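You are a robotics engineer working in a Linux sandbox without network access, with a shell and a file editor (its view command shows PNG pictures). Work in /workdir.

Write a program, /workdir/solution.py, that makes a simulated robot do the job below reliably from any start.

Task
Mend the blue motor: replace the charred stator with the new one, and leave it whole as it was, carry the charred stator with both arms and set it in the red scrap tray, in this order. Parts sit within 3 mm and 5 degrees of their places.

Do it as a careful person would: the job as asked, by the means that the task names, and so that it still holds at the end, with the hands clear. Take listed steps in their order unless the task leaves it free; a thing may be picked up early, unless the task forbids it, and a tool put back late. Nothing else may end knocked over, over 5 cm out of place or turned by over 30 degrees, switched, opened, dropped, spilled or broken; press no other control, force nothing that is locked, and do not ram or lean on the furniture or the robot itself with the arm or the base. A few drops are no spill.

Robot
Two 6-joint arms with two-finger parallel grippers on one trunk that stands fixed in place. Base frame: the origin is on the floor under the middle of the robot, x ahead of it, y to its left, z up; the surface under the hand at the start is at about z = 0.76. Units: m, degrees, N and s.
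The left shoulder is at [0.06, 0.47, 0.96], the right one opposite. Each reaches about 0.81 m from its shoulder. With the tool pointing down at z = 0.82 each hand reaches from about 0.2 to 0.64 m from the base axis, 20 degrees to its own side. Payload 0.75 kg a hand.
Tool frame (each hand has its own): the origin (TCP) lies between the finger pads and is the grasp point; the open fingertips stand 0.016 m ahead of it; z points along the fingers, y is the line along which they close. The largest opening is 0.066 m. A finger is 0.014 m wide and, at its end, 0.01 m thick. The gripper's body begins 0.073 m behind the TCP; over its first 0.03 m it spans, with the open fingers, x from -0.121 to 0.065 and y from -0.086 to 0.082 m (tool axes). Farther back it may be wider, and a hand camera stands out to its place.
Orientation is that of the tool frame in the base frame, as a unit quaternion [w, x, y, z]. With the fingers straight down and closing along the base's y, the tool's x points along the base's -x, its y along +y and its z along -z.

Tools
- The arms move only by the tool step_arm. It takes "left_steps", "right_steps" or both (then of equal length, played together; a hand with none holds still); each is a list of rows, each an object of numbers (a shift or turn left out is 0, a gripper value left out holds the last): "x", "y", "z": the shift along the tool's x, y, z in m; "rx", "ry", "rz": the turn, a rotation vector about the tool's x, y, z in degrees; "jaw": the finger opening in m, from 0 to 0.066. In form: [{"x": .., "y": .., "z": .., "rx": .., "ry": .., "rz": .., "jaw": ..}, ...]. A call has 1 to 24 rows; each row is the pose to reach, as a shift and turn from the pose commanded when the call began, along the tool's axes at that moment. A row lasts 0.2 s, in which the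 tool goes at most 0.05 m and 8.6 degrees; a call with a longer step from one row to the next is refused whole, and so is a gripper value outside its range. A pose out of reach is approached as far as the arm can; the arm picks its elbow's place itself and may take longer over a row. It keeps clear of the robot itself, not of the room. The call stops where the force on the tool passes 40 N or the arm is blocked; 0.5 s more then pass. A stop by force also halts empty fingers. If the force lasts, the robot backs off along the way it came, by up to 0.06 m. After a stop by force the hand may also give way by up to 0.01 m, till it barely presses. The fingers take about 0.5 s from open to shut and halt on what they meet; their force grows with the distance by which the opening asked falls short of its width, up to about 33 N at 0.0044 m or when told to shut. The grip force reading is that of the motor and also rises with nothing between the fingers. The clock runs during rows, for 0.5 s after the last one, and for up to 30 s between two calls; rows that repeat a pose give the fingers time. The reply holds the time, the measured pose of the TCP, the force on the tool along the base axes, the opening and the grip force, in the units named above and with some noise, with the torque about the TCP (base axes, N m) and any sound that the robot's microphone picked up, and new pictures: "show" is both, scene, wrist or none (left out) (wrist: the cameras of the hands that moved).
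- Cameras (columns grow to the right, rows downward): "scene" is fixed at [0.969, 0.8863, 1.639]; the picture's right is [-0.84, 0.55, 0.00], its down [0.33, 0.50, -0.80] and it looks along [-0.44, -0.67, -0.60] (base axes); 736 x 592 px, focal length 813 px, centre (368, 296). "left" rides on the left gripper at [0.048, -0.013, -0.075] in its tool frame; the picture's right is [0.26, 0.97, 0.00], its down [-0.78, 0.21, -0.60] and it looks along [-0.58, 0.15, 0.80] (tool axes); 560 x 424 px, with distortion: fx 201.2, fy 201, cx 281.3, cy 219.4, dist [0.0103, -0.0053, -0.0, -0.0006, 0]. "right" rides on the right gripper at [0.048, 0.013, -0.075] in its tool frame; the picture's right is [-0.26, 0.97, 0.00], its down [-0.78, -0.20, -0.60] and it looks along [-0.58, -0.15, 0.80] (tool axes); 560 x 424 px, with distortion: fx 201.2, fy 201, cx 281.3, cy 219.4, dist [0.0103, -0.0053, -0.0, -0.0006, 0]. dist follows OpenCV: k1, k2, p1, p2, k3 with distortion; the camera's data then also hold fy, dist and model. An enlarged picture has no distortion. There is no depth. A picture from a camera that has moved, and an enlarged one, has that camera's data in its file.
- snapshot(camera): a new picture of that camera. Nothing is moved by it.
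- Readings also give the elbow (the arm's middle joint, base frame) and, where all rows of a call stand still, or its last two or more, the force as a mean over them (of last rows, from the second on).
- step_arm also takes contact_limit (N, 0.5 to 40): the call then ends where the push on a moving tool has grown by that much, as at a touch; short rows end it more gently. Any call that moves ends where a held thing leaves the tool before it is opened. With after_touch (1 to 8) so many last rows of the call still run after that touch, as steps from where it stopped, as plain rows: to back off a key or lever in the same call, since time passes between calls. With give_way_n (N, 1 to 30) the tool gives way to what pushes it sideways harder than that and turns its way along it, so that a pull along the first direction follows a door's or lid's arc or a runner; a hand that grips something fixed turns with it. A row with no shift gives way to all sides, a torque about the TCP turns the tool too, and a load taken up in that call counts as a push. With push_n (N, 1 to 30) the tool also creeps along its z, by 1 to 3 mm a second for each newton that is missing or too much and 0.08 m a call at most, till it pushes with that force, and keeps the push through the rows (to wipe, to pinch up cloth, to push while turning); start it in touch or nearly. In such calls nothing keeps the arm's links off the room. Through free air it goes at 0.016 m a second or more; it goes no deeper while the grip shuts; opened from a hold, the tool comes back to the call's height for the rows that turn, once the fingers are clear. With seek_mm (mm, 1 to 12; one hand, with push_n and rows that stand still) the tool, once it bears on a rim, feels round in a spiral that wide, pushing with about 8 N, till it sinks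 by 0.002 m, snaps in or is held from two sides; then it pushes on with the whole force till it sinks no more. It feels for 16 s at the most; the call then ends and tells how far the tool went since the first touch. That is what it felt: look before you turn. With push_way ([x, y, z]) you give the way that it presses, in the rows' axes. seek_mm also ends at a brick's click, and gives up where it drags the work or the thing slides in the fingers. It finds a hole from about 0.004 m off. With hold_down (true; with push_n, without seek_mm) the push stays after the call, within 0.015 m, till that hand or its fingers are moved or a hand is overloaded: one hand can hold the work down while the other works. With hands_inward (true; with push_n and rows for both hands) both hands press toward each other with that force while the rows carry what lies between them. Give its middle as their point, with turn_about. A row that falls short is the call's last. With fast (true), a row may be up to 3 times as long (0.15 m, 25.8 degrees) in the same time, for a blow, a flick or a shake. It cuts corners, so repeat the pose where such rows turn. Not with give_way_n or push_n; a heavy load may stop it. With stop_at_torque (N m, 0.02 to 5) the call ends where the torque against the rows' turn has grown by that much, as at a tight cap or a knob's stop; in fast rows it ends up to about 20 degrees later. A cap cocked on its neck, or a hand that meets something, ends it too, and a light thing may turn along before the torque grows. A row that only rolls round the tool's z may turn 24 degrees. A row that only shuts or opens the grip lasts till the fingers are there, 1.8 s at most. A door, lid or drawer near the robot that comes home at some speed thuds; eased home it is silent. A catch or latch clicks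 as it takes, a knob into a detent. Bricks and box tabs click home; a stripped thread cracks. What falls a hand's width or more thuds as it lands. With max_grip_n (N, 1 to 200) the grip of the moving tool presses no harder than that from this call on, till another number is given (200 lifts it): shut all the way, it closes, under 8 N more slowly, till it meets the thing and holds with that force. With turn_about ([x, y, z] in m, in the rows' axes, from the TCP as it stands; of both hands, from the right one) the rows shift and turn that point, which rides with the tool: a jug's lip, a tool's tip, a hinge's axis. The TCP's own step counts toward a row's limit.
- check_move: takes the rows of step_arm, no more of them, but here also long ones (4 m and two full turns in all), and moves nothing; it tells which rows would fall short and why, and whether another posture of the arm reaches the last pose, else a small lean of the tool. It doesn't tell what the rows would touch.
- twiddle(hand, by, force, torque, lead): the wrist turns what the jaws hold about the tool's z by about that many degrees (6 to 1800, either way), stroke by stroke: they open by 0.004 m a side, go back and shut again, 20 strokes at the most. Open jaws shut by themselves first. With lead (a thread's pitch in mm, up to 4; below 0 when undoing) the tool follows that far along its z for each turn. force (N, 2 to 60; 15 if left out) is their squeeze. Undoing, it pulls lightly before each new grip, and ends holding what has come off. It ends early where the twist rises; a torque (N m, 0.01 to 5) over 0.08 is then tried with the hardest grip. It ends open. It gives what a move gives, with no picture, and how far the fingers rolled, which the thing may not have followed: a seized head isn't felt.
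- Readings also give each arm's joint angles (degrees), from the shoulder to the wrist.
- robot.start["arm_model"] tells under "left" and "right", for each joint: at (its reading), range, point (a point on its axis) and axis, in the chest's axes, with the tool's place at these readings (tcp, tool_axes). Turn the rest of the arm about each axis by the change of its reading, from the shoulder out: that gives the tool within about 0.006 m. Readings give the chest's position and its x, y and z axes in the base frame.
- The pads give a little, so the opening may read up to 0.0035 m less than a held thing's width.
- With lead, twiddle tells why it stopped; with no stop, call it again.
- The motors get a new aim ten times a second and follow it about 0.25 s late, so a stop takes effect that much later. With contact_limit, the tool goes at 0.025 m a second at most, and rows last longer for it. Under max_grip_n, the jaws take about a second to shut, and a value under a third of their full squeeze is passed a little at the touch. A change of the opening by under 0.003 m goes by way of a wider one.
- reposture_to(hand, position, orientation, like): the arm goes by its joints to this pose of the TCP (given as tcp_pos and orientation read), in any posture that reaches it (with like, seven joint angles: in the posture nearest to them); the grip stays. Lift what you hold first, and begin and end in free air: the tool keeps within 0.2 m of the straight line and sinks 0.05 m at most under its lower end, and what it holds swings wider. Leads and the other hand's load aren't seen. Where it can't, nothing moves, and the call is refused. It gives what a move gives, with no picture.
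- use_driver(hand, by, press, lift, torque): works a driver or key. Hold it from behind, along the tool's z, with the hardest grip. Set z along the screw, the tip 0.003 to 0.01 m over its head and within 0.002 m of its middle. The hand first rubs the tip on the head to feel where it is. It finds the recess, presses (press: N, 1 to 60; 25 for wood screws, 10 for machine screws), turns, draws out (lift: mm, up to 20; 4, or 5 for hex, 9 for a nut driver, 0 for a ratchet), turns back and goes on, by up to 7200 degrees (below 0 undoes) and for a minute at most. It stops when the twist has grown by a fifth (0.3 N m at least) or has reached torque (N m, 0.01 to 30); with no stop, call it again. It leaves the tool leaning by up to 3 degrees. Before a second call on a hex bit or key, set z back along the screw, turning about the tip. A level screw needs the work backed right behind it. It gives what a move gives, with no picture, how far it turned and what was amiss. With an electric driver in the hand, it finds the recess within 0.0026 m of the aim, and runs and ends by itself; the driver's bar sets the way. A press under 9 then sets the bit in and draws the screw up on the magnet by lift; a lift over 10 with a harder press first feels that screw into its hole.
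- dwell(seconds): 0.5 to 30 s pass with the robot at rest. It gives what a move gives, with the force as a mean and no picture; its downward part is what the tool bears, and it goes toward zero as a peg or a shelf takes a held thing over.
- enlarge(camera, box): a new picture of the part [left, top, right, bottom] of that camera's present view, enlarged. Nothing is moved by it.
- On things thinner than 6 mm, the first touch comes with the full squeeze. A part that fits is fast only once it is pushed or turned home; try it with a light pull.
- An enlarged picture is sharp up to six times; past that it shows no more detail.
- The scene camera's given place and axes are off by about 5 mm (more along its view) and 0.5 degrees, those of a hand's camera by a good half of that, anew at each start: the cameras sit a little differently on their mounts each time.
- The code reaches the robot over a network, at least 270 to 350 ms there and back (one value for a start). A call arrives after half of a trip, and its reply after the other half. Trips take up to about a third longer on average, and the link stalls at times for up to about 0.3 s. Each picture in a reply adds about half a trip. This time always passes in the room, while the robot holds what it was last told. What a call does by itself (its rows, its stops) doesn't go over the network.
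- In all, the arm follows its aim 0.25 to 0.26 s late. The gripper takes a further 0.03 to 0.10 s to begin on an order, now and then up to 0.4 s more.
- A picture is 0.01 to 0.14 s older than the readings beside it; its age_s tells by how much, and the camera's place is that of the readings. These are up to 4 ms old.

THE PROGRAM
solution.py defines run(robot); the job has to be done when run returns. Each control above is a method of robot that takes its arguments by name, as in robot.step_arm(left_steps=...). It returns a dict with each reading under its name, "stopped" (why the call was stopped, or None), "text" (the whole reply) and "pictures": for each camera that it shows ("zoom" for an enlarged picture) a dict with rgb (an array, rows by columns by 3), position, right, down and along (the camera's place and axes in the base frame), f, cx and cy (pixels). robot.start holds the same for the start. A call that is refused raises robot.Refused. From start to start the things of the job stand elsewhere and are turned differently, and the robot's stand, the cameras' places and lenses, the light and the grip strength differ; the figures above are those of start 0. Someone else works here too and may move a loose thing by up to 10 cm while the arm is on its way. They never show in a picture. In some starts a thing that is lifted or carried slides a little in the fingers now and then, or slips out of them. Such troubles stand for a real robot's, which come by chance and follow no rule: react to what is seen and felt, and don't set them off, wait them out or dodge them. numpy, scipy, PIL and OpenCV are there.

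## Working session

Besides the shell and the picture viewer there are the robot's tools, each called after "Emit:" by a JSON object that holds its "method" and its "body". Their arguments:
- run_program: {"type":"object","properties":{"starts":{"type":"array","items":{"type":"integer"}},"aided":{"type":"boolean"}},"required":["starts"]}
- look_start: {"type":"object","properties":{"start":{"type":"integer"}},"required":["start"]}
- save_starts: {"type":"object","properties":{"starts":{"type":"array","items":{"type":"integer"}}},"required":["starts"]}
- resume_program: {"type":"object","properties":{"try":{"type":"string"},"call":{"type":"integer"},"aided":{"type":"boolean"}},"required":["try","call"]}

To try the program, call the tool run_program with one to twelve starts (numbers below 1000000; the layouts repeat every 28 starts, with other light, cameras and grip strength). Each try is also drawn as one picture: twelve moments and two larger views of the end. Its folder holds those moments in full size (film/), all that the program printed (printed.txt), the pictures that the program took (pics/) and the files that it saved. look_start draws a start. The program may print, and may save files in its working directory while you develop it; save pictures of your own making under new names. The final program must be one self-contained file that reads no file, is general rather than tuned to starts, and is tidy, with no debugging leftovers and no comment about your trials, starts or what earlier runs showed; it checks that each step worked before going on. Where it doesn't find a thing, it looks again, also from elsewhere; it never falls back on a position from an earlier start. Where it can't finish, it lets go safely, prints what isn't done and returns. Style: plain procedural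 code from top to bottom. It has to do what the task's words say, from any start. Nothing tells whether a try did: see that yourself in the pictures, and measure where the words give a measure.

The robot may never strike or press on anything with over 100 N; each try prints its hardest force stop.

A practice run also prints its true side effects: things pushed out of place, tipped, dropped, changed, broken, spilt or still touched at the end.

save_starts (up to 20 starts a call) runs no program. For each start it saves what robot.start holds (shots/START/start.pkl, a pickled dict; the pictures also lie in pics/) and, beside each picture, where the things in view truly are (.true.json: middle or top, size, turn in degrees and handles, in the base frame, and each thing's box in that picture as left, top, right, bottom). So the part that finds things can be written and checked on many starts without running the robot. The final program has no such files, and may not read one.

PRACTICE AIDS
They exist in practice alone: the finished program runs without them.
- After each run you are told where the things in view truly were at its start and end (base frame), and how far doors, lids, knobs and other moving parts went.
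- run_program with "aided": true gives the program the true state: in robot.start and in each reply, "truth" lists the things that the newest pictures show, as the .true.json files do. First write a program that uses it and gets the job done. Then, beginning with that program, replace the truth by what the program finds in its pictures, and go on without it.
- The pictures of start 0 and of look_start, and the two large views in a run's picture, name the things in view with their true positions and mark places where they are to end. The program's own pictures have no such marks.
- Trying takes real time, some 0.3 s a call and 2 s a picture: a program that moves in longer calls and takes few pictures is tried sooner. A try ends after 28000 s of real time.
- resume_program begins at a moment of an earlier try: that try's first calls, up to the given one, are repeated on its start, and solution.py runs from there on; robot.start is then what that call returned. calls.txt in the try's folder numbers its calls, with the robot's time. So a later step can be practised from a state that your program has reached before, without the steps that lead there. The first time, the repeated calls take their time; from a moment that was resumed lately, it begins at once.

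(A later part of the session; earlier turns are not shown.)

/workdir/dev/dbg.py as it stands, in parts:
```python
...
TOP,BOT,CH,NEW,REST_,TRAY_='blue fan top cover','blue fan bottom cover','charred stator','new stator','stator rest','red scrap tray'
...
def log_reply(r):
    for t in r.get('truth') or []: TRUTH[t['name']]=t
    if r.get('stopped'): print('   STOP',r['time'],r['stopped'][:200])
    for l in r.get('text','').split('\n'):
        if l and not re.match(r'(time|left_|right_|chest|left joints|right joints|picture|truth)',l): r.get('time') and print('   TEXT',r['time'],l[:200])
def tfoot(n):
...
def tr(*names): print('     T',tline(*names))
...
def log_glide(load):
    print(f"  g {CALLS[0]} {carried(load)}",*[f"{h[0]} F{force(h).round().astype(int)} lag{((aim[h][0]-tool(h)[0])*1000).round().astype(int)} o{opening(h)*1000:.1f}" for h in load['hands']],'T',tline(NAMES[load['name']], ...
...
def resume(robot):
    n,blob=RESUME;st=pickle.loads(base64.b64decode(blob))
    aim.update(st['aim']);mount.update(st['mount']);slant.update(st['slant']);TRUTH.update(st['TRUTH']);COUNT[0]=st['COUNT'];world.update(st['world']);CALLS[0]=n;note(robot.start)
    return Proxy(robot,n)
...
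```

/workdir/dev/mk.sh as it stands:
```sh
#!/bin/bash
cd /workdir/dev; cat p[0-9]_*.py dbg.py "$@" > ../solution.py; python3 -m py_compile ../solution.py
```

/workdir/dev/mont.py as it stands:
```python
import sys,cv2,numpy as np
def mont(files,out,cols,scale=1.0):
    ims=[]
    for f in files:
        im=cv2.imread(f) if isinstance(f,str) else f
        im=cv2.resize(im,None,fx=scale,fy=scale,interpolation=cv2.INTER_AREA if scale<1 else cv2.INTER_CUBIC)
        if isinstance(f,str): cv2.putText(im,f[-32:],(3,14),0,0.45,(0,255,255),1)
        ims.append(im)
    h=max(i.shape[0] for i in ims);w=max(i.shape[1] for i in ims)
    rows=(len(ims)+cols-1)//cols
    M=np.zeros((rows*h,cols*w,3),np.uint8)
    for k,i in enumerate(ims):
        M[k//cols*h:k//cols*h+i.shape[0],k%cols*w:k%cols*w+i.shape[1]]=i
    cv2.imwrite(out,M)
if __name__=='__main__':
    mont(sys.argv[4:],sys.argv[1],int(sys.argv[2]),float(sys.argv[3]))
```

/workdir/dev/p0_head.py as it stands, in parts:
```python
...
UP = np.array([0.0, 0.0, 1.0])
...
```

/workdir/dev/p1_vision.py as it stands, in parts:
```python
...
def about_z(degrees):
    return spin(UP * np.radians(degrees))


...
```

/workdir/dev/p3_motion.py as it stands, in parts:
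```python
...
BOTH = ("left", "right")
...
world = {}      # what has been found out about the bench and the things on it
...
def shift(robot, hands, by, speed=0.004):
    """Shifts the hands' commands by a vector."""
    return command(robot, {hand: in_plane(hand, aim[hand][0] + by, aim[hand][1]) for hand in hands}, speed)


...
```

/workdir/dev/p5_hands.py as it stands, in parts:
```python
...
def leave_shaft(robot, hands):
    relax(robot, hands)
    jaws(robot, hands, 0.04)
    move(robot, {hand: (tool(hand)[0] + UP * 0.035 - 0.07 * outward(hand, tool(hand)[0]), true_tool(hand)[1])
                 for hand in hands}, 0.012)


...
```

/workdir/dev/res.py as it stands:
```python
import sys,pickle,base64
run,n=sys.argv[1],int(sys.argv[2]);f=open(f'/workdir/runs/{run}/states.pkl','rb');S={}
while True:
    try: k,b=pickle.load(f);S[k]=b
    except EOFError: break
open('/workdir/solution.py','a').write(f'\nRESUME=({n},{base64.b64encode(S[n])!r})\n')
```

```bash
cd /workdir; grep -v "^  g \|^down\|   V .* scene" runs/029_start8/log.txt | cut -c1-215 | head -120
```

```text
== get_bearings call 0 t=0.0 top  [ 0.558 -0.193  0.796] y-92 t0 | bott [ 0.558 -0.193  0.76 ] y-92 t0 | char [ 0.558 -0.193  0.765] y-92 t0 | new  [ 0.571 -0.003  0.781] y-91 t0 | rest [ 0.571 -0.003  0.76 ] y-91 t
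   FOUND new stator [ 0.579  -0.0091  0.781 ] 90 T new  [ 0.571 -0.003  0.781] y-91 t0
   V 2 c9 left 0.81 0.90 [ 0.5736 -0.0118  0.7865] lean [-5.3 -2.1]
   V 3 c10 right 0.78 0.86 [0.5709 0.005  0.7897] lean [-2.8  0.4]
   V 4 c12 left 0.80 0.89 [ 0.5574 -0.0152  0.7833] lean [-0.6 -0.5]
   V 5 c13 right 0.83 0.86 [0.5625 0.0054 0.7858] lean [-0.2 -0.2]
   FOUND new stator [ 0.5791 -0.0091  0.781 ] 90 T new  [ 0.571 -0.003  0.781] y-91 t0
offset [-0.0202  0.0032  0.    ] edge 0.42600000000000016 {'left': array([ 0.5558, -0.0167,  0.7832]), 'right': array([0.562 , 0.005 , 0.7856])}
== clear_tray call 19 t=26.5 top  [ 0.558 -0.193  0.796] y-92 t0 | bott [ 0.558 -0.193  0.76 ] y-92 t0 | char [ 0.558 -0.193  0.765] y-92 t0 | new  [ 0.571 -0.003  0.781] y-91 t0 | rest [ 0.571 -0.003  0.76 ] y-91 t
   FOUND tray [0.5663 0.1914 0.76  ] 99 T red  [0.581 0.195 0.76 ] y-82 t0
   V 8 c24 left 0.89 0.81 [0.5846 0.159  0.7697] lean [-1.2  3.1]
   V 9 c26 left 0.99 1.00 [0.5742 0.1768 0.764 ] lean [ 0.6 -0.3]
tray l t=46.6 p=[0.5674 0.2743 0.7934] a=[-22 -10 -23] F=[-1  0  0] o=0.0028 lag=[ 6 -3 13] w=32
slide l t=53.7 p=[0.5692 0.3686 0.7939] a=[-23  -6 -13] F=[ 6 -4  0] o=0.0028 lag=[ 4  6 12] w=24 [0.5674 0.3774 0.7934]
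slide l t=55.1 p=[0.5686 0.3721 0.7939] a=[-24  -6 -14] F=[ 8 -4  0] o=0.0028 lag=[ 3  8 12] w=23 [0.5674 0.3774 0.7934]
slide l t=56.2 p=[0.5682 0.3778 0.7938] a=[-23  -6 -14] F=[ 6 -3  1] o=0.0028 lag=[ 3  6 12] w=24 [0.5674 0.3774 0.7934]
== clear_tray call 39 t=58.5 top  [ 0.558 -0.193  0.796] y-92 t0 | bott [ 0.558 -0.193  0.76 ] y-92 t0 | char [ 0.558 -0.193  0.765] y-92 t0 | new  [ 0.571 -0.003  0.781] y-91 t0 | rest [ 0.571 -0.003  0.76 ] y-91 t
   FOUND tray [0.5652 0.2889 0.76  ] 100 T red  [0.581 0.292 0.76 ] y-81 t0
== push_rest_back call 44 t=63.6 top  [ 0.558 -0.193  0.796] y-92 t0 | bott [ 0.558 -0.193  0.76 ] y-92 t0 | char [ 0.558 -0.193  0.765] y-92 t0 | new  [ 0.571 -0.003  0.781] y-91 t0 | rest [ 0.571 -0.003  0.76 ] y-
   FOUND new stator [ 0.5588 -0.0059  0.781 ] -0 T new  [ 0.571 -0.003  0.781] y-91 t0
   V 13 c48 left 0.72 0.97 [ 0.5583 -0.015   0.7813] lean [-1. -2.]
   V 14 c50 left 0.71 0.92 [ 0.5575 -0.0166  0.7847] lean [-0.5 -0.1]
   V 15 c52 left 0.73 0.94 [ 0.5573 -0.0151  0.7842] lean [-0.2 -0. ]
at shaft l t=79.6 p=[ 0.5572 -0.0158  0.8706] a=[-55   3   2] F=[-6  7  3] o=0.0397 lag=[ 5 -4 13] w=5 [ 0.5578 -0.016   0.8728]
slide l t=83.3 p=[ 0.5688 -0.0198  0.8716] a=[-55   3   1] F=[-10   5   4] o=0.0144 lag=[18 12 12] w=7 [ 0.5832 -0.0037  0.871 ]
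slide l t=85.0 p=[ 0.5702 -0.0189  0.8716] a=[-55   3   1] F=[-12   5   2] o=0.0144 lag=[27 23 12] w=7 [ 0.5832 -0.0037  0.871 ]
slide l t=86.9 p=[ 0.5871 -0.0009  0.8711] a=[-55   3   3] F=[-9  3  2] o=0.0143 lag=[19 15 13] w=7 [ 0.5832 -0.0037  0.871 ]
slide l t=88.1 p=[ 0.5871 -0.0011  0.8711] a=[-55   3   3] F=[-7  2  2] o=0.0143 lag=[16 13 13] w=7 [ 0.5832 -0.0037  0.871 ]
slide l t=89.5 p=[ 0.5873 -0.0015  0.8711] a=[-55   3   2] F=[ 2 -4  4] o=0.0143 lag=[12 11 13] w=7 [ 0.5832 -0.0037  0.871 ]
slide l t=90.8 p=[ 0.5865 -0.0021  0.8715] a=[-55   3   2] F=[ 6 -7  1] o=0.0143 lag=[ 9  9 12] w=7 [ 0.5832 -0.0037  0.871 ]
slide l t=92.0 p=[ 0.5865 -0.0017  0.8714] a=[-55   3   2] F=[ 7 -8  2] o=0.0143 lag=[ 5  7 12] w=7 [ 0.5832 -0.0037  0.871 ]
== push_rest_back call 65 t=97.8 top  [ 0.558 -0.193  0.796] y-92 t0 | bott [ 0.558 -0.193  0.76 ] y-92 t0 | char [ 0.558 -0.193  0.765] y-92 t0 | new  [0.599 0.011 0.781] y-94 t0 | rest [0.599 0.011 0.76 ] y-93 t0 
   FOUND new stator [0.5866 0.009  0.781 ] -0 T new  [0.599 0.011 0.781] y-94 t0
== open_motor call 68 t=102.2 top  [ 0.558 -0.193  0.796] y-92 t0 | bott [ 0.558 -0.193  0.76 ] y-92 t0 | char [ 0.558 -0.193  0.765] y-92 t0 | new  [0.599 0.011 0.781] y-94 t0 | rest [0.599 0.011 0.76 ] y-93 t0 | r
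   FOUND motor [ 0.5478 -0.1959  0.796 ] 90 T top  [ 0.558 -0.193  0.796] y-92 t0
   V 18 c73 right 0.81 0.99 [ 0.5564 -0.1883  0.801 ] lean [-0.8 -0.2]
   V 19 c75 right 0.73 0.99 [ 0.5538 -0.1887  0.801 ] lean [0.4 0.2]
   V 20 c77 right 0.68 0.98 [ 0.5575 -0.1874  0.7965] lean [-0.5 -0.2]
hub r t=124.4 p=[ 0.561  -0.1853  0.8444] a=[-9  0  0] F=[-3 -2 16] o=0.0436 lag=[ -3  -1 -10] w=59
slide r t=130.2 p=[ 0.5123 -0.1532  0.845 ] a=[-10   2   9] F=[10 -2 15] o=0.0436 lag=[-28  26 -11] w=55 [ 0.487  -0.1267  0.8444]
slide r t=132.4 p=[ 0.4962 -0.1349  0.8447] a=[-9  1  8] F=[ 2 -9 14] o=0.0436 lag=[-30  26 -10] w=56 [ 0.487  -0.1267  0.8444]
slide r t=134.2 p=[ 0.4902 -0.1283  0.8448] a=[-9  1  7] F=[ 8 -4 16] o=0.0436 lag=[-30  25 -10] w=55 [ 0.487  -0.1267  0.8444]
slide r t=135.3 p=[ 0.4896 -0.1281  0.8449] a=[-9  1  8] F=[10 -4 17] o=0.0436 lag=[-32  26 -11] w=55 [ 0.487  -0.1267  0.8444]
== pop call 88 t=137.2 top  [ 0.488 -0.138  0.796] y-90 t0 | bott [ 0.488 -0.138  0.76 ] y-90 t0 | char [ 0.488 -0.138  0.765] y-90 t0 | new  [0.599 0.011 0.781] y-94 t0 | rest [0.599 0.011 0.76 ] y-93 t0 | red  [0.
   TEXT 151.1 heard: pop
== take_out_charred call 110 t=181.5 top  [ 0.556 -0.37   0.76 ] y-92 t0 | bott [ 0.482 -0.141  0.76 ] y-92 t0 | char [ 0.479 -0.133  0.758] y-90 t7 | new  [0.599 0.011 0.781] y-94 t0 | rest [0.599 0.011 0.76 ] y-93
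   FOUND housing [ 0.4712 -0.1446  0.76  ] 0 T bott [ 0.482 -0.141  0.76 ] y-92 t0
   FOUND charred stator [ 0.5764 -0.0033  0.765 ] -0 T char [ 0.479 -0.133  0.758] y-90 t7
   V 24 c120 right 0.78 0.85 [0.5887 0.0225 0.7838] lean [-1.5 -1.5]
   V 25 c121 left 0.73 0.77 [ 0.5678 -0.0202  0.7871] lean [-0.6  1.6]
   V 26 c123 right 0.75 0.84 [0.586  0.0173 0.7827] lean [-0.   0.3]
   V 27 c124 left 0.78 0.76 [ 0.5728 -0.0091  0.7854] lean [ 0.1 -1.1]
   V 28 c126 right 0.55 0.42 [0.5881 0.0177 0.7851] lean [-0.   0.3]
   V 29 c127 left 0.71 0.69 [ 0.5781 -0.0098  0.7867] lean [-0.3  0.4]
at shaft r t=209.0 p=[0.5878 0.0207 0.9206] a=[-58  -2   0] F=[-8 -9  1] o=0.0398 lag=[ 5  1 14] w=7 [0.5889 0.0191 0.9208]
at shaft l t=209.0 p=[ 0.5781 -0.0089  0.8741] a=[-76   3   1] F=[-6  5  4] o=0.0401 lag=[ 3 -3 14] w=-27 [ 0.578  -0.0094  0.8755]
== gripped call 130 t=210.3 top  [ 0.55  -0.371  0.76 ] y-93 t0 | bott [ 0.482 -0.141  0.76 ] y-92 t0 | char [ 0.479 -0.133  0.758] y-90 t7 | new  [0.599 0.012 0.781] y-94 t0 | rest [0.599 0.011 0.76 ] y-93 t0 | red
   STOP 226.4 stopped in row 13 (left hand): the force on the tool passed its limit at 40 N (the readings are from after the stop); the commanded pose is now the measured one
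   TEXT 226.4 stops so far: 1, the hardest at 40 N
   TEXT 226.4 stopped in row 13 (left hand): the force on the tool passed its limit at 40 N (the readings are from after the stop); the commanded pose is now the measured one
   TEXT 231.6 stops so far: 1, the hardest at 40 N
   TEXT 236.8 stops so far: 1, the hardest at 40 N
   TEXT 238.8 stops so far: 1, the hardest at 40 N
   TEXT 240.9 stops so far: 1, the hardest at 40 N
   TEXT 242.5 stops so far: 1, the hardest at 40 N
   TEXT 244.1 stops so far: 1, the hardest at 40 N
   TEXT 245.6 stops so far: 1, the hardest at 40 N
   TEXT 247.2 stops so far: 1, the hardest at 40 N
   TEXT 248.7 stops so far: 1, the hardest at 40 N
   TEXT 250.0 stops so far: 1, the hardest at 40 N
   TEXT 251.3 stops so far: 1, the hardest at 40 N
   TEXT 253.7 stops so far: 1, the hardest at 40 N
== put_in_new call 151 t=253.7 top  [ 0.55  -0.371  0.76 ] y-93 t0 | bott [ 0.482 -0.141  0.76 ] y-92 t0 | char [ 0.479 -0.133  0.758] y-90 t7 | new  [0.491 0.11  0.76 ] y-92 t0 | rest [0.602 0.015 0.76 ] y-93 t0 | 
   TEXT 255.9 stops so far: 1, the hardest at 40 N
   TEXT 258.2 stops so far: 1, the hardest at 40 N
   TEXT 260.5 stops so far: 1, the hardest at 40 N
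   TEXT 263.7 stops so far: 1, the hardest at 40 N
   FOUND housing [ 0.4712 -0.1445  0.76  ] 0 T bott [ 0.482 -0.141  0.76 ] y-92 t0
   FOUND new stator [0.4938 0.1197 0.781 ] 0 T new  [0.491 0.11  0.76 ] y-92 t0
   TEXT 269.7 stops so far: 1, the hardest at 40 N
   TEXT 272.7 stops so far: 1, the hardest at 40 N
   TEXT 274.6 stops so far: 1, the hardest at 40 N
   V 33 c163 left 0.81 0.92 [0.4746 0.1004 0.7599] lean [ 1.6 -1.1]
   V 34 c164 right 0.78 0.71 [0.4627 0.1169 0.762 ] lean [2.4 2.6]
   TEXT 278.4 stops so far: 1, the hardest at 40 N
   V 35 c166 left 0.79 0.84 [0.4809 0.0966 0.7626] lean [-0.1  0.3]
   V 36 c167 right 0.82 0.82 [0.4718 0.1218 0.7676] lean [ 0.1 -0.4]
   TEXT 281.8 stops so far: 1, the hardest at 40 N
   V 37 c169 left 0.68 0.62 [0.4809 0.0998 0.7624] lean [-0.1 -0.4]
   V 38 c170 right 0.78 0.71 [0.4737 0.12   0.7673] lean [-0.2 -0.1]
   TEXT 284.9 stops so far: 1, the hardest at 40 N
at shaft l t=284.9 p=[0.4823 0.096  0.898 ] a=[-44   3   3] F=[-6  4  1] o=0.0405 lag=[ 4 -3  9] w=9 [0.4818 0.0979 0.8978]
at shaft r t=284.9 p=[0.4727 0.1198 0.8559] a=[-76  -2   0] F=[-6 -8  3] o=0.0405 lag=[ 4  4 13] w=-24 [0.4736 0.1203 0.8562]
   TEXT 286.2 stops so far: 1, the hardest at 40 N
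== gripped call 172 t=286.2 top  [ 0.55  -0.371  0.76 ] y-93 t0 | bott [ 0.482 -0.141  0.76 ] y-92 t0 | char [ 0.479 -0.133  0.758] y-90 t7 | new  [0.49  0.111 0.759] y-93 t1 | rest [0.602 0.015 0.76 ] y-93 t0 | red
   TEXT 288.4 stops so far: 1, the hardest at 40 N
   TEXT 290.2 stops so far: 1, the hardest at 40 N
   TEXT 291.6 stops so far: 1, the hardest at 40 N
   TEXT 293.0 stops so far: 1, the hardest at 40 N
   TEXT 294.3 stops so far: 1, the hardest at 40 N
   TEXT 295.4 stops so far: 1, the hardest at 40 N
   TEXT 296.6 stops so far: 1, the hardest at 40 N
   TEXT 297.7 stops so far: 1, the hardest at 40 N
   TEXT 299.1 stops so far: 1, the hardest at 40 N
   TEXT 300.5 stops so far: 1, the hardest at 40 N
   TEXT 305.6 stops so far: 1, the hardest at 40 N
   TEXT 310.8 stops so far: 1, the hardest at 40 N
   TEXT 315.9 stops so far: 1, the hardest at 40 N
   TEXT 321.1 stops so far: 1, the hardest at 40 N
   TEXT 323.7 stops so far: 1, the hardest at 40 N
== over call 187 t=323.7 top  [ 0.55  -0.375  0.76 ] y-93 t0 | bott [ 0.476 -0.23   0.76 ] y-95 t0 | char [ 0.474 -0.236  0.758] y-93 t5 | new  [ 0.472 -0.153  0.802] y-107 t3 | rest [0.602 0.015 0.76 ] y-93 t0 | re
   TEXT 326.9 stops so far: 1, the hardest at 40 N
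   TEXT 330.2 stops so far: 1, the hardest at 40 N
   STOP 333.2 stopped in row 9 (right hand): the force on the tool passed its limit at 40 N (the readings are from after the stop); the commanded pose is now the measured one
   TEXT 333.2 stops so far: 2, the hardest at 40 N
   TEXT 333.2 stopped in row 9 (right hand): the force on the tool passed its limit at 40 N (the readings are from after the stop); the commanded pose is now the measured one
hover [ 0.4774 -0.1418  0.8136] [ 0.483  -0.139   0.8136] [ 0.4712 -0.1445  0.765 ] 1.3472706342646892
   TEXT 335.7 stops so far: 2, the hardest at 40 N
   TEXT 337.3 stops so far: 2, the hardest at 40 N
   TEXT 338.8 stops so far: 2, the hardest at 40 N
```

```bash
cd /workdir; sed -i "s/picture|truth)/picture|truth|stops so|stopped in)/" dev/dbg.py; grep -A14 "== pop" runs/029_start8/log.txt | cut -c1-200;  grep -A24 "== gripped call 130" runs/029_start8/log.txt | grep -v TEXT| cut -c1-170; echo; grep -A14 "== pop" runs/029_start0/log.txt | cut -c1-200; grep -A60 "== put_in" runs/029_start0/log.txt | grep -v "  V "| cut -c1-200
```

```text
== pop call 88 t=137.2 top  [ 0.488 -0.138  0.796] y-90 t0 | bott [ 0.488 -0.138  0.76 ] y-90 t0 | char [ 0.488 -0.138  0.765] y-90 t0 | new  [0.599 0.011 0.781] y-94 t0 | rest [0.599 0.011 0.76 ] y-9
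  g 89 [ 0.4771 -0.1392  0.7957] r F[-4 -6 15] lag[-2  1 -4] o43.6 T top  [ 0.488 -0.138  0.796] y-90 t0 | bott [ 0.488 -0.138  0.76 ] y-90 t0
  g 90 [ 0.4764 -0.1388  0.7966] r F[ 5  2 10] lag[-3  2  1] o43.6 T top  [ 0.488 -0.138  0.796] y-91 t0 | bott [ 0.488 -0.138  0.76 ] y-91 t0
  g 91 [ 0.476  -0.1391  0.7967] r F[8 5 4] lag[-3  3  7] o43.6 T top  [ 0.488 -0.138  0.796] y-92 t0 | bott [ 0.488 -0.138  0.76 ] y-92 t0
  g 92 [ 0.4754 -0.1398  0.7968] r F[11  8  0] lag[-4  4 13] o43.6 T top  [ 0.487 -0.138  0.796] y-93 t0 | bott [ 0.487 -0.138  0.76 ] y-93 t0
  g 93 [ 0.4733 -0.1406  0.7969] r F[10  7 -5] lag[-2  6 19] o43.6 T top  [ 0.485 -0.139  0.796] y-92 t0 | bott [ 0.485 -0.139  0.76 ] y-92 t0
  g 94 [ 0.4712 -0.1416  0.7968] r F[  5   3 -11] lag[ 0  8 25] o43.6 T top  [ 0.483 -0.14   0.796] y-92 t0 | bott [ 0.483 -0.14   0.76 ] y-92 t0
  g 95 [ 0.4711 -0.1416  0.7969] r F[12  8 -9] lag[ 1 10 31] o43.6 T top  [ 0.483 -0.14   0.796] y-92 t0 | bott [ 0.483 -0.14   0.76 ] y-92 t0
  g 96 [ 0.4705 -0.142   0.7971] r F[  9   5 -16] lag[ 3 12 37] o43.6 T top  [ 0.482 -0.14   0.796] y-92 t0 | bott [ 0.482 -0.14   0.76 ] y-92 t0
   TEXT 151.1 heard: pop
  g 97 [ 0.4708 -0.1409  0.8044] r F[  5   2 -10] lag[ 4 13 36] o43.6 T top  [ 0.483 -0.139  0.802] y-92 t1 | bott [ 0.482 -0.14   0.76 ] y-92 t0
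  g 98 [ 0.4724 -0.1381  0.8159] r F[10  7 -5] lag[ 2  9 28] o43.6 T top  [ 0.485 -0.136  0.81 ] y-91 t2 | bott [ 0.482 -0.14   0.76 ] y-92 t0
  g 99 [ 0.4691 -0.1407  0.8239] r F[ 4  3 -8] lag[ 4  8 30] o43.6 T top  [ 0.481 -0.139  0.82 ] y-91 t1 | bott [ 0.482 -0.14   0.76 ] y-92 t0
  g 100 [ 0.4701 -0.1403  0.8548] r F[ 2  1 -9] lag[ 4  6 31] o43.6 T top  [ 0.482 -0.138  0.852] y-92 t1 | bott [ 0.482 -0.14   0.76 ] y-92 t0
  g 101 [ 0.4713 -0.1375  0.8976] r F[ 1  1 -7] lag[ 3  1 29] o43.6 T top  [ 0.483 -0.135  0.895] y-92 t1 | bott [ 0.482 -0.141  0.76 ] y-92 t0
== gripped call 130 t=210.3 top  [ 0.55  -0.371  0.76 ] y-93 t0 | bott [ 0.482 -0.141  0.76 ] y-92 t0 | char [ 0.479 -0.133  0.758] y-90 t7 | new  [0.599 0.012 0.781] y-9
  g 131 [ 0.5769 -0.0028  0.7654] l F[ 7 -7 -8] lag[ 5 -1 35] o14.4 r F[-12 -12  -8] lag[ 5  5 35] o14.3 T char [ 0.479 -0.133  0.758] y-90 t7 | bott [ 0.482 -0.141  0.76
  g 132 [0.5799 0.0003 0.7737] l F[ 9 -8 -9] lag[ 4 -2 39] o14.4 r F[-10 -10  -7] lag[ 6  5 40] o14.3 T char [ 0.479 -0.133  0.758] y-90 t7 | bott [ 0.482 -0.141  0.76 ] 
  g 133 [0.5829 0.0029 0.7826] l F[ 6 -6 -9] lag[ 4 -2 39] o14.4 r F[-11  -9  -7] lag[ 6  4 39] o14.3 T char [ 0.479 -0.133  0.758] y-90 t7 | bott [ 0.482 -0.141  0.76 ] 
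  g 134 [0.5863 0.0061 0.791 ] l F[ 2 -1 -5] lag[ 4 -2 40] o14.4 r F[-13 -13  -9] lag[ 5  3 40] o14.3 T char [ 0.479 -0.133  0.758] y-90 t7 | bott [ 0.482 -0.141  0.76 ] 
  g 135 [0.5901 0.0092 0.799 ] l F[ 2 -1 -7] lag[ 3 -3 40] o14.4 r F[-14 -14  -9] lag[ 4  3 40] o14.3 T char [ 0.479 -0.133  0.758] y-90 t7 | bott [ 0.482 -0.141  0.76 ] 
  g 136 [0.593  0.0118 0.8069] l F[ 4 -2 -6] lag[ 3 -4 40] o14.4 r F[-15 -14  -9] lag[ 4  2 40] o14.3 T char [ 0.479 -0.133  0.758] y-90 t7 | bott [ 0.482 -0.141  0.76 ] 
  g 137 [0.596  0.0139 0.8158] l F[ 1 -2 -7] lag[ 2 -4 39] o14.4 r F[-15 -15  -9] lag[ 3  2 39] o14.3 T char [ 0.479 -0.133  0.758] y-90 t7 | bott [ 0.482 -0.141  0.76 ] 
  g 138 [0.5992 0.0157 0.8212] l F[ 1  0 -7] lag[ 1 -3 40] o14.4 r F[-15 -15 -11] lag[ 2  3 40] o14.3 T char [ 0.479 -0.133  0.758] y-90 t7 | bott [ 0.482 -0.141  0.76 ] 
   STOP 226.4 stopped in row 13 (left hand): the force on the tool passed its limit at 40 N (the readings are from after the stop); the commanded pose is now the measured
  g 139 [0.5706 0.0326 0.7773] l F[-4  4 -2] lag[0 0 0] o14.4 r F[-4 -4 -3] lag[0 0 0] o14.3 T char [ 0.479 -0.133  0.758] y-90 t7 | bott [ 0.482 -0.141  0.76 ] y-92 t0
  g 140 [0.519  0.0631 0.7742] l F[ 10  -8 -10] lag[-2 -1 13] o14.4 r F[10 14 -4] lag[ 1 -2 13] o14.3 T char [ 0.479 -0.133  0.758] y-90 t7 | bott [ 0.482 -0.141  0.76 ] 
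  g 141 [0.4646 0.091  0.777 ] l F[  7  -7 -14] lag[ 0 -2 20] o14.4 r F[ 9 13 -6] lag[ 1 -2 21] o14.3 T char [ 0.479 -0.133  0.758] y-90 t7 | bott [ 0.482 -0.141  0.76 ] 
  g 142 [0.4641 0.0923 0.78  ] l F[-1  0 -5] lag[-2 -2  4] o14.4 r F[ 4  7 -3] lag[ 0 -1  5] o14.3 T char [ 0.479 -0.133  0.758] y-90 t7 | bott [ 0.482 -0.141  0.76 ] y-9
  g 143 [0.4621 0.091  0.7696] l F[-4  3  0] lag[ 0 -1 -2] o14.4 r F[-2  0 -4] lag[ 0  0 -1] o14.3 T char [ 0.479 -0.133  0.758] y-90 t7 | bott [ 0.482 -0.141  0.76 ] y-9
  g 144 [0.4613 0.0909 0.7615] l F[-5  4 -1] lag[ 1  1 -1] o14.4 r F[-5 -9 -3] lag[0 1 0] o14.3 T char [ 0.479 -0.133  0.758] y-90 t7 | bott [ 0.482 -0.141  0.76 ] y-92 t
  g 145 [0.4614 0.0923 0.755 ] l F[-3  3  0] lag[ 1  0 -1] o14.4 r F[-4 -5 -2] lag[1 1 0] o14.3 T char [ 0.479 -0.133  0.758] y-90 t7 | bott [ 0.482 -0.141  0.76 ] y-92 t

== pop call 66 t=94.4 top  [ 0.432 -0.142  0.796] y-89 t0 | bott [ 0.432 -0.142  0.76 ] y-89 t0 | char [ 0.432 -0.142  0.765] y-89 t0 | new  [ 0.547 -0.003  0.781] y-56 t0 | rest [ 0.547 -0.003  0.76 
  g 67 [ 0.4264 -0.1434  0.7959] r F[ 1  0 14] lag[ 1 -3 -2] o43.6 T top  [ 0.432 -0.142  0.796] y-89 t0 | bott [ 0.432 -0.142  0.76 ] y-89 t0
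  g 68 [ 0.4261 -0.1434  0.7963] r F[5 6 7] lag[ 3 -5  4] o43.6 T top  [ 0.432 -0.142  0.796] y-89 t0 | bott [ 0.432 -0.142  0.76 ] y-89 t0
  g 69 [ 0.4259 -0.1436  0.7963] r F[ 9 11  1] lag[ 6 -7 10] o43.6 T top  [ 0.432 -0.142  0.796] y-89 t0 | bott [ 0.432 -0.142  0.76 ] y-89 t0
  g 70 [ 0.4252 -0.145   0.7966] r F[ 8 11 -5] lag[ 8 -8 16] o43.6 T top  [ 0.431 -0.143  0.796] y-89 t0 | bott [ 0.431 -0.143  0.76 ] y-89 t0
  g 71 [ 0.4239 -0.1487  0.7967] r F[  3   6 -10] lag[12 -6 22] o43.6 T top  [ 0.43  -0.147  0.796] y-89 t0 | bott [ 0.43  -0.147  0.76 ] y-89 t0
  g 72 [ 0.4241 -0.1499  0.7967] r F[  6  10 -12] lag[15 -6 28] o43.6 T top  [ 0.43  -0.148  0.796] y-88 t0 | bott [ 0.43  -0.148  0.76 ] y-88 t0
  g 73 [ 0.4247 -0.151   0.7966] r F[  6  10 -15] lag[17 -4 34] o43.6 T top  [ 0.431 -0.149  0.796] y-88 t0 | bott [ 0.431 -0.149  0.76 ] y-88 t0
  g 74 [ 0.4266 -0.153   0.7966] r F[ 10  13 -15] lag[17 -2 40] o43.6 T top  [ 0.433 -0.151  0.796] y-89 t0 | bott [ 0.433 -0.151  0.76 ] y-89 t0
   TEXT 106.9 heard: pop
  g 75 [ 0.434  -0.1551  0.816 ] r F[ 2  3 -7] lag[12  2 26] o43.2 T top  [ 0.441 -0.153  0.81 ] y-90 t2 | bott [ 0.434 -0.152  0.76 ] y-89 t0
  g 76 [ 0.4314 -0.1531  0.816 ] r F[ 0  1 -5] lag[ 7  2 18] o43.2 T top  [ 0.438 -0.151  0.811] y-89 t2 | bott [ 0.434 -0.152  0.76 ] y-89 t0
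  g 77 [ 0.4277 -0.1555  0.8204] r F[ 0  0 -9] lag[ 6  4 24] o43.2 T top  [ 0.433 -0.154  0.819] y-89 t0 | bott [ 0.434 -0.152  0.76 ] y-89 t0
  g 78 [ 0.4282 -0.1553  0.8533] r F[ 1  1 -9] lag[ 4  7 27] o43.2 T top  [ 0.434 -0.153  0.852] y-88 t0 | bott [ 0.434 -0.152  0.76 ] y-89 t0
  g 79 [ 0.428  -0.1507  0.895 ] r F[ 2  1 -8] lag[ 3  4 28] o43.2 T top  [ 0.433 -0.148  0.893] y-88 t1 | bott [ 0.434 -0.152  0.76 ] y-89 t0
== put_in_new call 126 t=208.3 top  [ 0.505 -0.375  0.76 ] y-88 t0 | bott [ 0.431 -0.151  0.76 ] y-89 t0 | char [0.434 0.086 0.76 ] y-80 t0 | new  [ 0.547 -0.003  0.781] y-56 t0 | rest [ 0.547 -0.003 
   FOUND housing [ 0.4253 -0.1525  0.76  ] -0 T bott [ 0.431 -0.151  0.76 ] y-89 t0
   FOUND new stator [ 0.5431 -0.004   0.781 ] -0 T new  [ 0.547 -0.003  0.781] y-56 t0
at shaft l t=234.6 p=[ 0.5407 -0.0145  0.9161] a=[-54   0   0] F=[-6  6  1] o=0.0405 lag=[ 2 -4 12] w=12 [ 0.5412 -0.0157  0.9177]
at shaft r t=234.6 p=[0.5381 0.0084 0.8677] a=[-76  -1   0] F=[-6 -7  3] o=0.0396 lag=[ 4  4 12] w=-28 [0.5386 0.0093 0.8689]
== gripped call 145 t=235.7 top  [ 0.505 -0.375  0.76 ] y-88 t0 | bott [ 0.431 -0.151  0.76 ] y-89 t0 | char [0.434 0.086 0.76 ] y-80 t0 | new  [ 0.548 -0.003  0.78 ] y-56 t0 | rest [ 0.547 -0.003  0.
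  g 146 [ 0.5429 -0.0039  0.7825] l F[-8  8 -8] lag[ 4 -7 33] o14.3 r F[ 4  5 -8] lag[ 7  1 33] o14.4 T new  [ 0.547 -0.003  0.781] y-57 t1 | bott [ 0.431 -0.151  0.76 ] y-89 t0
  g 147 [ 0.5473 -0.0073  0.792 ] l F[-5  4 -6] lag[ 4 -7 38] o14.3 r F[ 8  9 -9] lag[ 5  1 39] o14.4 T new  [ 0.552 -0.007  0.791] y-57 t1 | bott [ 0.431 -0.151  0.76 ] y-89 t0
  g 148 [ 0.5509 -0.0114  0.8038] l F[-9  8 -8] lag[ 4 -6 36] o14.3 r F[ 8  9 -8] lag[ 4  1 36] o14.4 T new  [ 0.556 -0.01   0.802] y-58 t1 | bott [ 0.431 -0.151  0.76 ] y-89 t0
  g 149 [ 0.5543 -0.0139  0.8172] l F[-10  11  -8] lag[ 3 -7 34] o14.3 r F[ 4  4 -7] lag[ 5  0 35] o14.4 T new  [ 0.559 -0.013  0.816] y-58 t0 | bott [ 0.431 -0.151  0.76 ] y-89 t0
  g 150 [ 0.5158 -0.0581  0.8238] l F[-5  7 -6] lag[ 1 -7 31] o14.3 r F[ 6  6 -9] lag[ 2  1 31] o14.4 T new  [ 0.52  -0.058  0.821] y-61 t1 | bott [ 0.431 -0.151  0.76 ] y-89 t0
  g 151 [ 0.4741 -0.1028  0.8221] l F[-9 12 -6] lag[ 2 -5 29] o14.3 r F[  6   6 -10] lag[ 2  2 29] o14.4 T new  [ 0.479 -0.102  0.821] y-65 t1 | bott [ 0.431 -0.151  0.76 ] y-89 t0
  g 152 [ 0.432  -0.1479  0.824 ] l F[-8 13 -4] lag[ 3 -3 22] o14.3 r F[  6   6 -14] lag[ 1  4 28] o14.5 T new  [ 0.438 -0.147  0.82 ] y-70 t0 | bott [ 0.431 -0.151  0.76 ] y-89 t0
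  g 153 [ 0.4247 -0.1523  0.8206] l F[-8 11 -4] lag[ 3 -3 21] o14.3 r F[  7   6 -14] lag[ 2  4 27] o14.5 T new  [ 0.43  -0.151  0.817] y-70 t0 | bott [ 0.431 -0.151  0.76 ] y-89 t0
== over call 153 t=259.1 top  [ 0.505 -0.375  0.76 ] y-88 t0 | bott [ 0.431 -0.151  0.76 ] y-89 t0 | char [0.434 0.086 0.76 ] y-80 t0 | new  [ 0.43  -0.151  0.817] y-70 t0 | rest [ 0.55  -0.005  0.76 
  g 154 [ 0.4251 -0.1557  0.8095] l F[-2  3  1] lag[ 4  0 10] o14.3 r F[ 1  0 -5] lag[ 1  7 15] o14.5 T new  [ 0.432 -0.155  0.804] y-71 t1 | bott [ 0.431 -0.151  0.76 ] y-89 t0
  g 155 [ 0.4226 -0.1545  0.7954] l F[-1  1  0] lag[ 6  1 12] o14.3 r F[-4 -5 -5] lag[ 4  8 18] o14.5 T new  [ 0.429 -0.154  0.791] y-71 t0 | bott [ 0.431 -0.151  0.76 ] y-89 t0
  g 156 [ 0.4235 -0.1534  0.7942] l F[-2  2  0] lag[ 7  1 16] o14.3 r F[-2 -4 -8] lag[ 5  8 22] o14.5 T new  [ 0.43  -0.153  0.789] y-71 t1 | bott [ 0.431 -0.151  0.76 ] y-89 t0
hover [ 0.4263 -0.1503  0.7942] [ 0.4235 -0.1534  0.7942] [ 0.4253 -0.1525  0.765 ] 1.5265166939098684
  g 158 [ 0.4267 -0.1499  0.7937] l F[-8 13 -3] lag[ 5 -1 21] o14.3 r F[  2   2 -14] lag[ 4  6 26] o14.5 T new  [ 0.43  -0.153  0.789] y-71 t1 | bott [ 0.431 -0.151  0.76 ] y-89 t0
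  g 159 [ 0.4264 -0.1515  0.7961] l F[-6 10 -2] lag[ 4 -3 23] o14.3 r F[  7   5 -17] lag[ 3  5 28] o14.5 T new  [ 0.43  -0.155  0.791] y-72 t1 | bott [ 0.431 -0.151  0.76 ] y-89 t0
  g 160 [ 0.4255 -0.1535  0.798 ] l F[-2  2  0] lag[ 4 -1 23] o14.3 r F[  7   6 -18] lag[ 3  6 28] o14.5 T new  [ 0.429 -0.157  0.793] y-72 t1 | bott [ 0.431 -0.151  0.76 ] y-89 t0
  g 161 [ 0.4263 -0.1546  0.8001] l F[-1  3  2] lag[ 4  1 12] o14.3 r F[ 2  1 -6] lag[ 1  7 18] o14.5 T new  [ 0.43  -0.157  0.796] y-72 t1 | bott [ 0.431 -0.151  0.76 ] y-89 t0
  g 162 [ 0.424  -0.1531  0.7948] l F[-3  4  1] lag[ 5  1 10] o14.3 r F[-1 -2 -4] lag[ 3  7 15] o14.5 T new  [ 0.427 -0.155  0.791] y-72 t0 | bott [ 0.431 -0.151  0.76 ] y-89 t0
  g 163 [ 0.4251 -0.1526  0.7865] l F[-2  2  2] lag[ 4  1 10] o14.3 r F[ 0 -1 -4] lag[ 3  7 16] o14.5 T new  [ 0.428 -0.155  0.783] y-72 t0 | bott [ 0.43  -0.153  0.76 ] y-89 t0
  g 164 [ 0.4244 -0.1529  0.7781] l F[-1 -1  2] lag[ 5  1 11] o14.3 r F[-2 -4 -2] lag[ 4  8 16] o14.5 T new  [ 0.428 -0.156  0.774] y-72 t1 | bott [ 0.429 -0.154  0.76 ] y-89 t0
  g 165 [ 0.4261 -0.153   0.775 ] l F[-2  3  6] lag[4 1 6] o14.3 r F[-7 -5  3] lag[ 3  8 11] o14.5 T new  [ 0.429 -0.156  0.77 ] y-72 t1 | bott [ 0.429 -0.154  0.76 ] y-89 t0
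  g 166 [ 0.4283 -0.1519  0.7747] l F[-6 11  8] lag[ 1  0 -1] o14.3 r F[-6 -7  8] lag[1 8 4] o14.4 T new  [ 0.43  -0.155  0.769] y-73 t2 | bott [ 0.429 -0.154  0.76 ] y-89 t0
  g 167 [ 0.4297 -0.151   0.7746] l F[-6 12 10] lag[-3 -1 -8] o14.4 r F[-6 -7 12] lag[-3  6 -3] o14.4 T new  [ 0.431 -0.155  0.768] y-74 t2 | bott [ 0.429 -0.154  0.76 ] y-89 t0
  g 168 [ 0.431  -0.1507  0.7744] l F[-2  5 13] lag[ -8  -2 -15] o14.5 r F[-6 -8 17] lag[-7  5 -9] o14.4 T new  [ 0.432 -0.154  0.767] y-74 t3 | bott [ 0.429 -0.154  0.76 ] y-89 t0
left over 0.009449999999999958
== end call 176 t=294.0 top  [ 0.505 -0.375  0.76 ] y-88 t0 | bott [ 0.429 -0.153  0.76 ] y-89 t0 | char [0.434 0.086 0.76 ] y-80 t0 | new  [ 0.43  -0.145  0.757] y-72 t8 | rest [ 0.55  -0.005  0.76 ]
```

```bash
cd /workdir; grep "   V " runs/029_start0/log.txt | sed -n '16,34p' | cut -c1-60 | tr '\n' ';'; ls runs/029_start0/pics | grep zoom.png | tr '\n' ' '; python3 dev/mont.py dev/m1.png 3 0.85 $(ls runs/029_start0/pics/*zoom.png | tail -5) runs/029_start8/v022.jpg
```

```text
   V 16 c52 right 0.56 0.96 [ 0.5099 -0.28    0.797 ] lean [;   V 17 c91 scene 0.76 0.55 [ 0.4339 -0.1431  0.768 ] lean [;   V 18 c92 scene 0.71 0.63 [ 0.429  -0.1527  0.7643] lean [;   V 19 c96 right 0.65 0.64 [ 0.4231 -0.1488  0.7722] lean [;   V 20 c97 left 0.73 0.77 [ 0.4122 -0.1694  0.7697] lean [0;   V 21 c99 right 0.61 0.62 [ 0.4306 -0.1517  0.7655] lean [;   V 22 c100 left 0.73 0.72 [ 0.4144 -0.1628  0.7675] lean [;   V 23 c102 right 0.67 0.47 [ 0.4292 -0.1464  0.7634] lean ;   V 24 c103 left 0.69 0.69 [ 0.4161 -0.1623  0.7685] lean [;   V 25 c131 scene 0.68 0.66 [ 0.4303 -0.143   0.7677] lean ;   V 26 c132 scene 0.79 0.91 [ 0.5431 -0.0041  0.781 ] lean ;   V 27 c136 left 0.79 0.92 [ 0.5443 -0.0088  0.7814] lean [;   V 28 c137 right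 0.75 0.67 [0.5352 0.0149 0.7773] lean [ 0;   V 29 c139 left 0.83 0.90 [ 0.539  -0.0124  0.7824] lean [;   V 30 c140 right 0.70 0.58 [0.5367 0.0093 0.7796] lean [0.;   V 31 c142 left 0.56 0.51 [ 0.5398 -0.0135  0.7819] lean [;   V 32 c143 right 0.71 0.51 [0.5378 0.0086 0.7799] lean [0.;   V 33 c157 scene 0.63 0.90 [ 0.4242 -0.1544  0.791 ] lean ;005_zoom.png 016_zoom.png 024_zoom.png 025_zoom.png 051_zoom.png 053_zoom.png 111_zoom.png 112_zoom.png 158_zoom.png 159_zoom.png 188_zoom.png 
```

View /workdir/dev/m1.png

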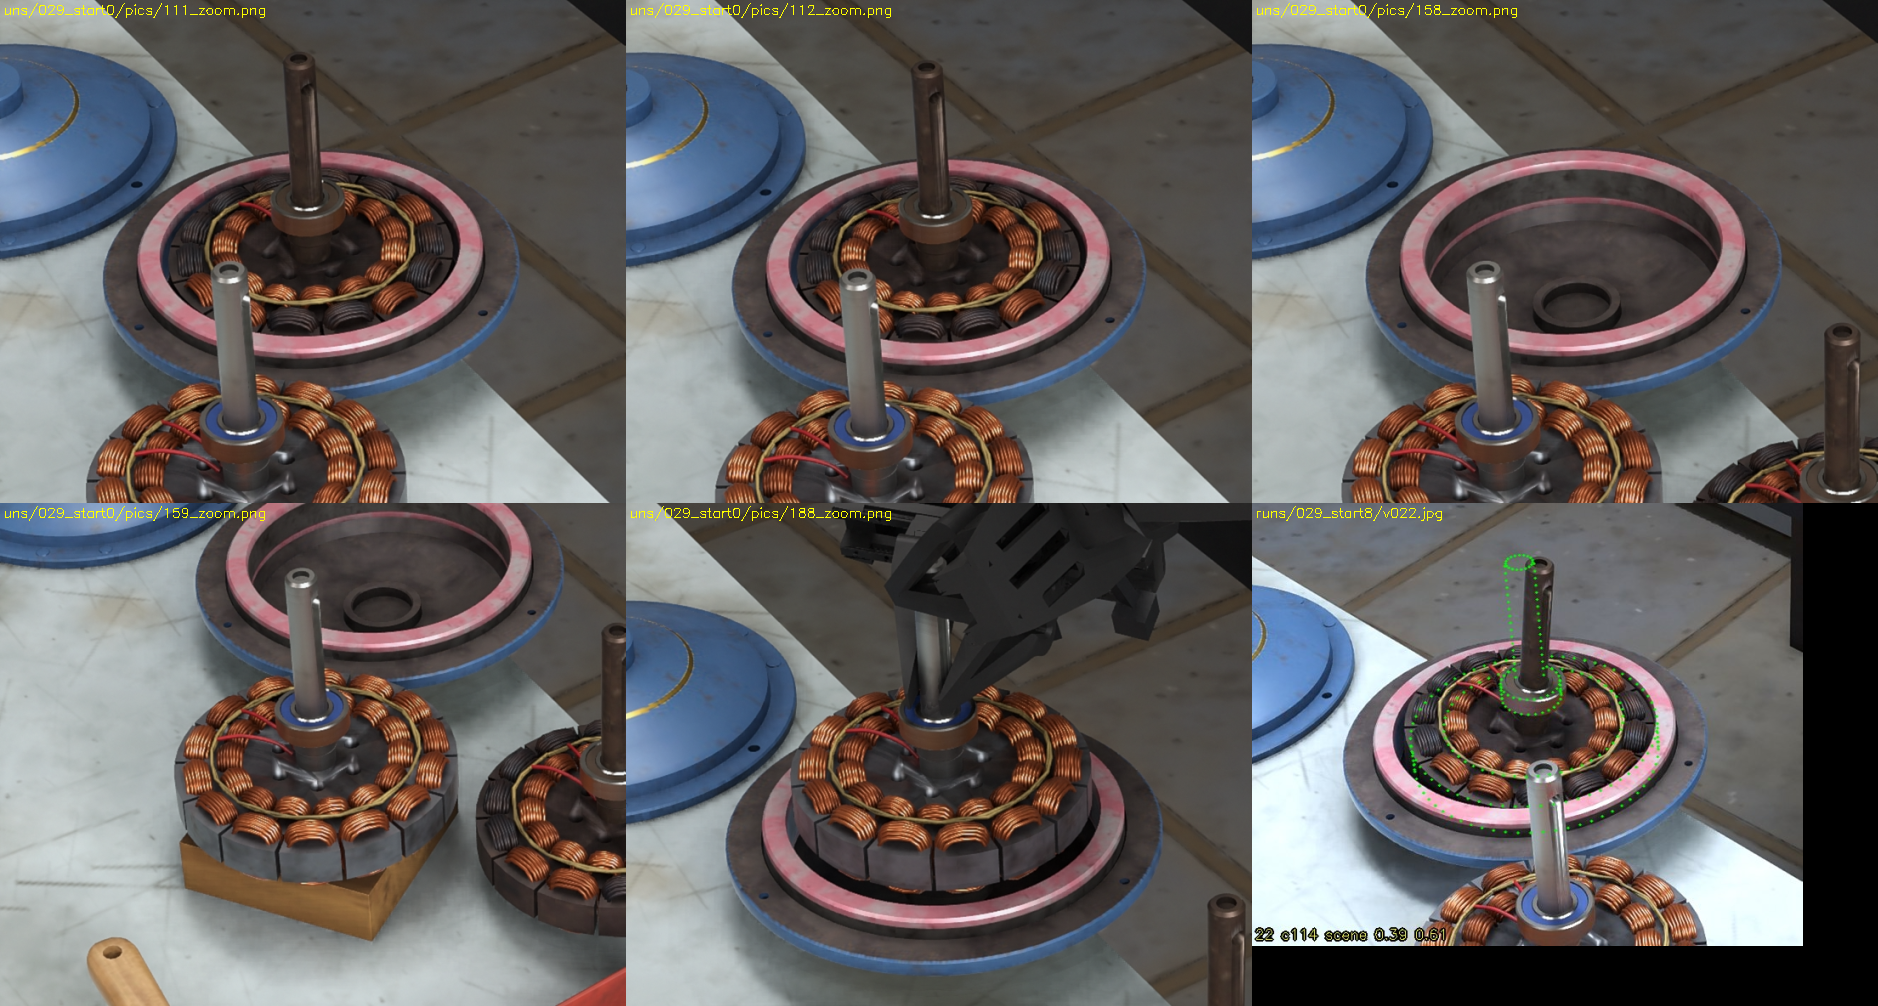

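```bash
cd /workdir; cat > dev/e14.py <<'EOF'
def run(robot):
    robot=resume(robot);load=world['load'];log_glide(load)
    shift(robot,BOTH,UP*-0.002);log_glide(load)
    c=np.zeros(3)
    for r in (0.008,0.012,0.016):
        for a in range(0,361,45):
            p=r*about_z(a)[:,0];shift(robot,BOTH,p-c,0.004);c=p;log_glide(load)
    shift(robot,BOTH,-c,0.004);log_glide(load)
    leave_shaft(robot,BOTH);tr(NEW,BOT)
EOF
dev/mk.sh e14.py; python3 dev/res.py 029_start0 165
```

```text
(no output)
```

Emit:
{"method": "resume_program", "body": {"try": "029_start0", "call": 165, "aided": true}}

```text
start 0: the program ran to its end; ended at 317 s after 32 calls; force stops 0; side effects: none; picture: runs/030_start0/film.png
truly, at the start (base frame, m): blue fan bottom cover middle [0.511, -0.281, 0.778], turned -90.0 degrees; new stator middle [0.509, 0.032, 0.853], turned -55.0 degrees; blue fan top cover middle [0.511, -0.281, 0.818], turned -90.0 degrees; charred stator middle [0.511, -0.281, 0.837], turned -90.0 degrees; scrap top [0.544, 0.28, 0.764], turned -85.0 degrees; stator rest middle [0.509, 0.032, 0.775], turned -55.0 degrees; red scrap tray middle [0.544, 0.28, 0.777], turned -85.0 degrees; grey fan top cover middle [0.758, -0.378, 0.833], turned 130.0 degrees; wire brush middle [0.685, 0.17, 0.78], turned 87.0 degrees; grey fan stator middle [0.758, -0.378, 0.853], turned 130.0 degrees; grey fan bottom cover middle [0.758, -0.378, 0.794], turned 130.0 degrees; tare key middle [0.704, -0.142, 0.781], slid to -0.0 (shut 0.0, open 0.002)
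truly, at the end (base frame, m): blue fan bottom cover middle [0.442, -0.16, 0.778], turned -97.0 degrees; new stator middle [0.442, -0.16, 0.837], turned -85.0 degrees; blue fan rotor ring middle [0.442, -0.16, 0.793], turned -97.0 degrees; blue fan top cover middle [0.507, -0.376, 0.782], turned -88.0 degrees; charred stator middle [0.433, 0.087, 0.832], turned -79.0 degrees; scrap top [0.544, 0.28, 0.764], turned -85.0 degrees; stator rest middle [0.551, -0.006, 0.775], turned -55.0 degrees; tare key middle [0.704, -0.142, 0.781], slid to -0.0 (shut 0.0, open 0.002); grey fan top cover middle [0.758, -0.378, 0.833], turned 130.0 degrees; grey fan stator middle [0.758, -0.378, 0.853], turned 130.0 degrees; grey fan bottom cover middle [0.758, -0.378, 0.794], turned 130.0 degrees; red scrap tray middle [0.544, 0.28, 0.777], turned -85.0 degrees; wire brush middle [0.685, 0.17, 0.78], turned 87.0 degrees; wire scale middle [0.794, -0.175, 0.777], turned 70.0 degrees; paint brush middle [0.75, 0.13, 0.768], turned 98.0 degrees; notebook middle [0.79, -0.341, 0.768], turned 50.0 degrees
truly, parts that move: tare key slides from 0 (shut) to 2 (open) mm: -0 at the start, -0 to -0 on the way, -0 at the end; turn counter turns from 0 (shut) to 360 (open) degrees: 0 at the start, 0 to 0 on the way, 0 at the end; combination pliers handle turns from 0 (shut) to 32 (open) degrees: 0 at the start, 0 to 0 on the way, 0 at the end
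```

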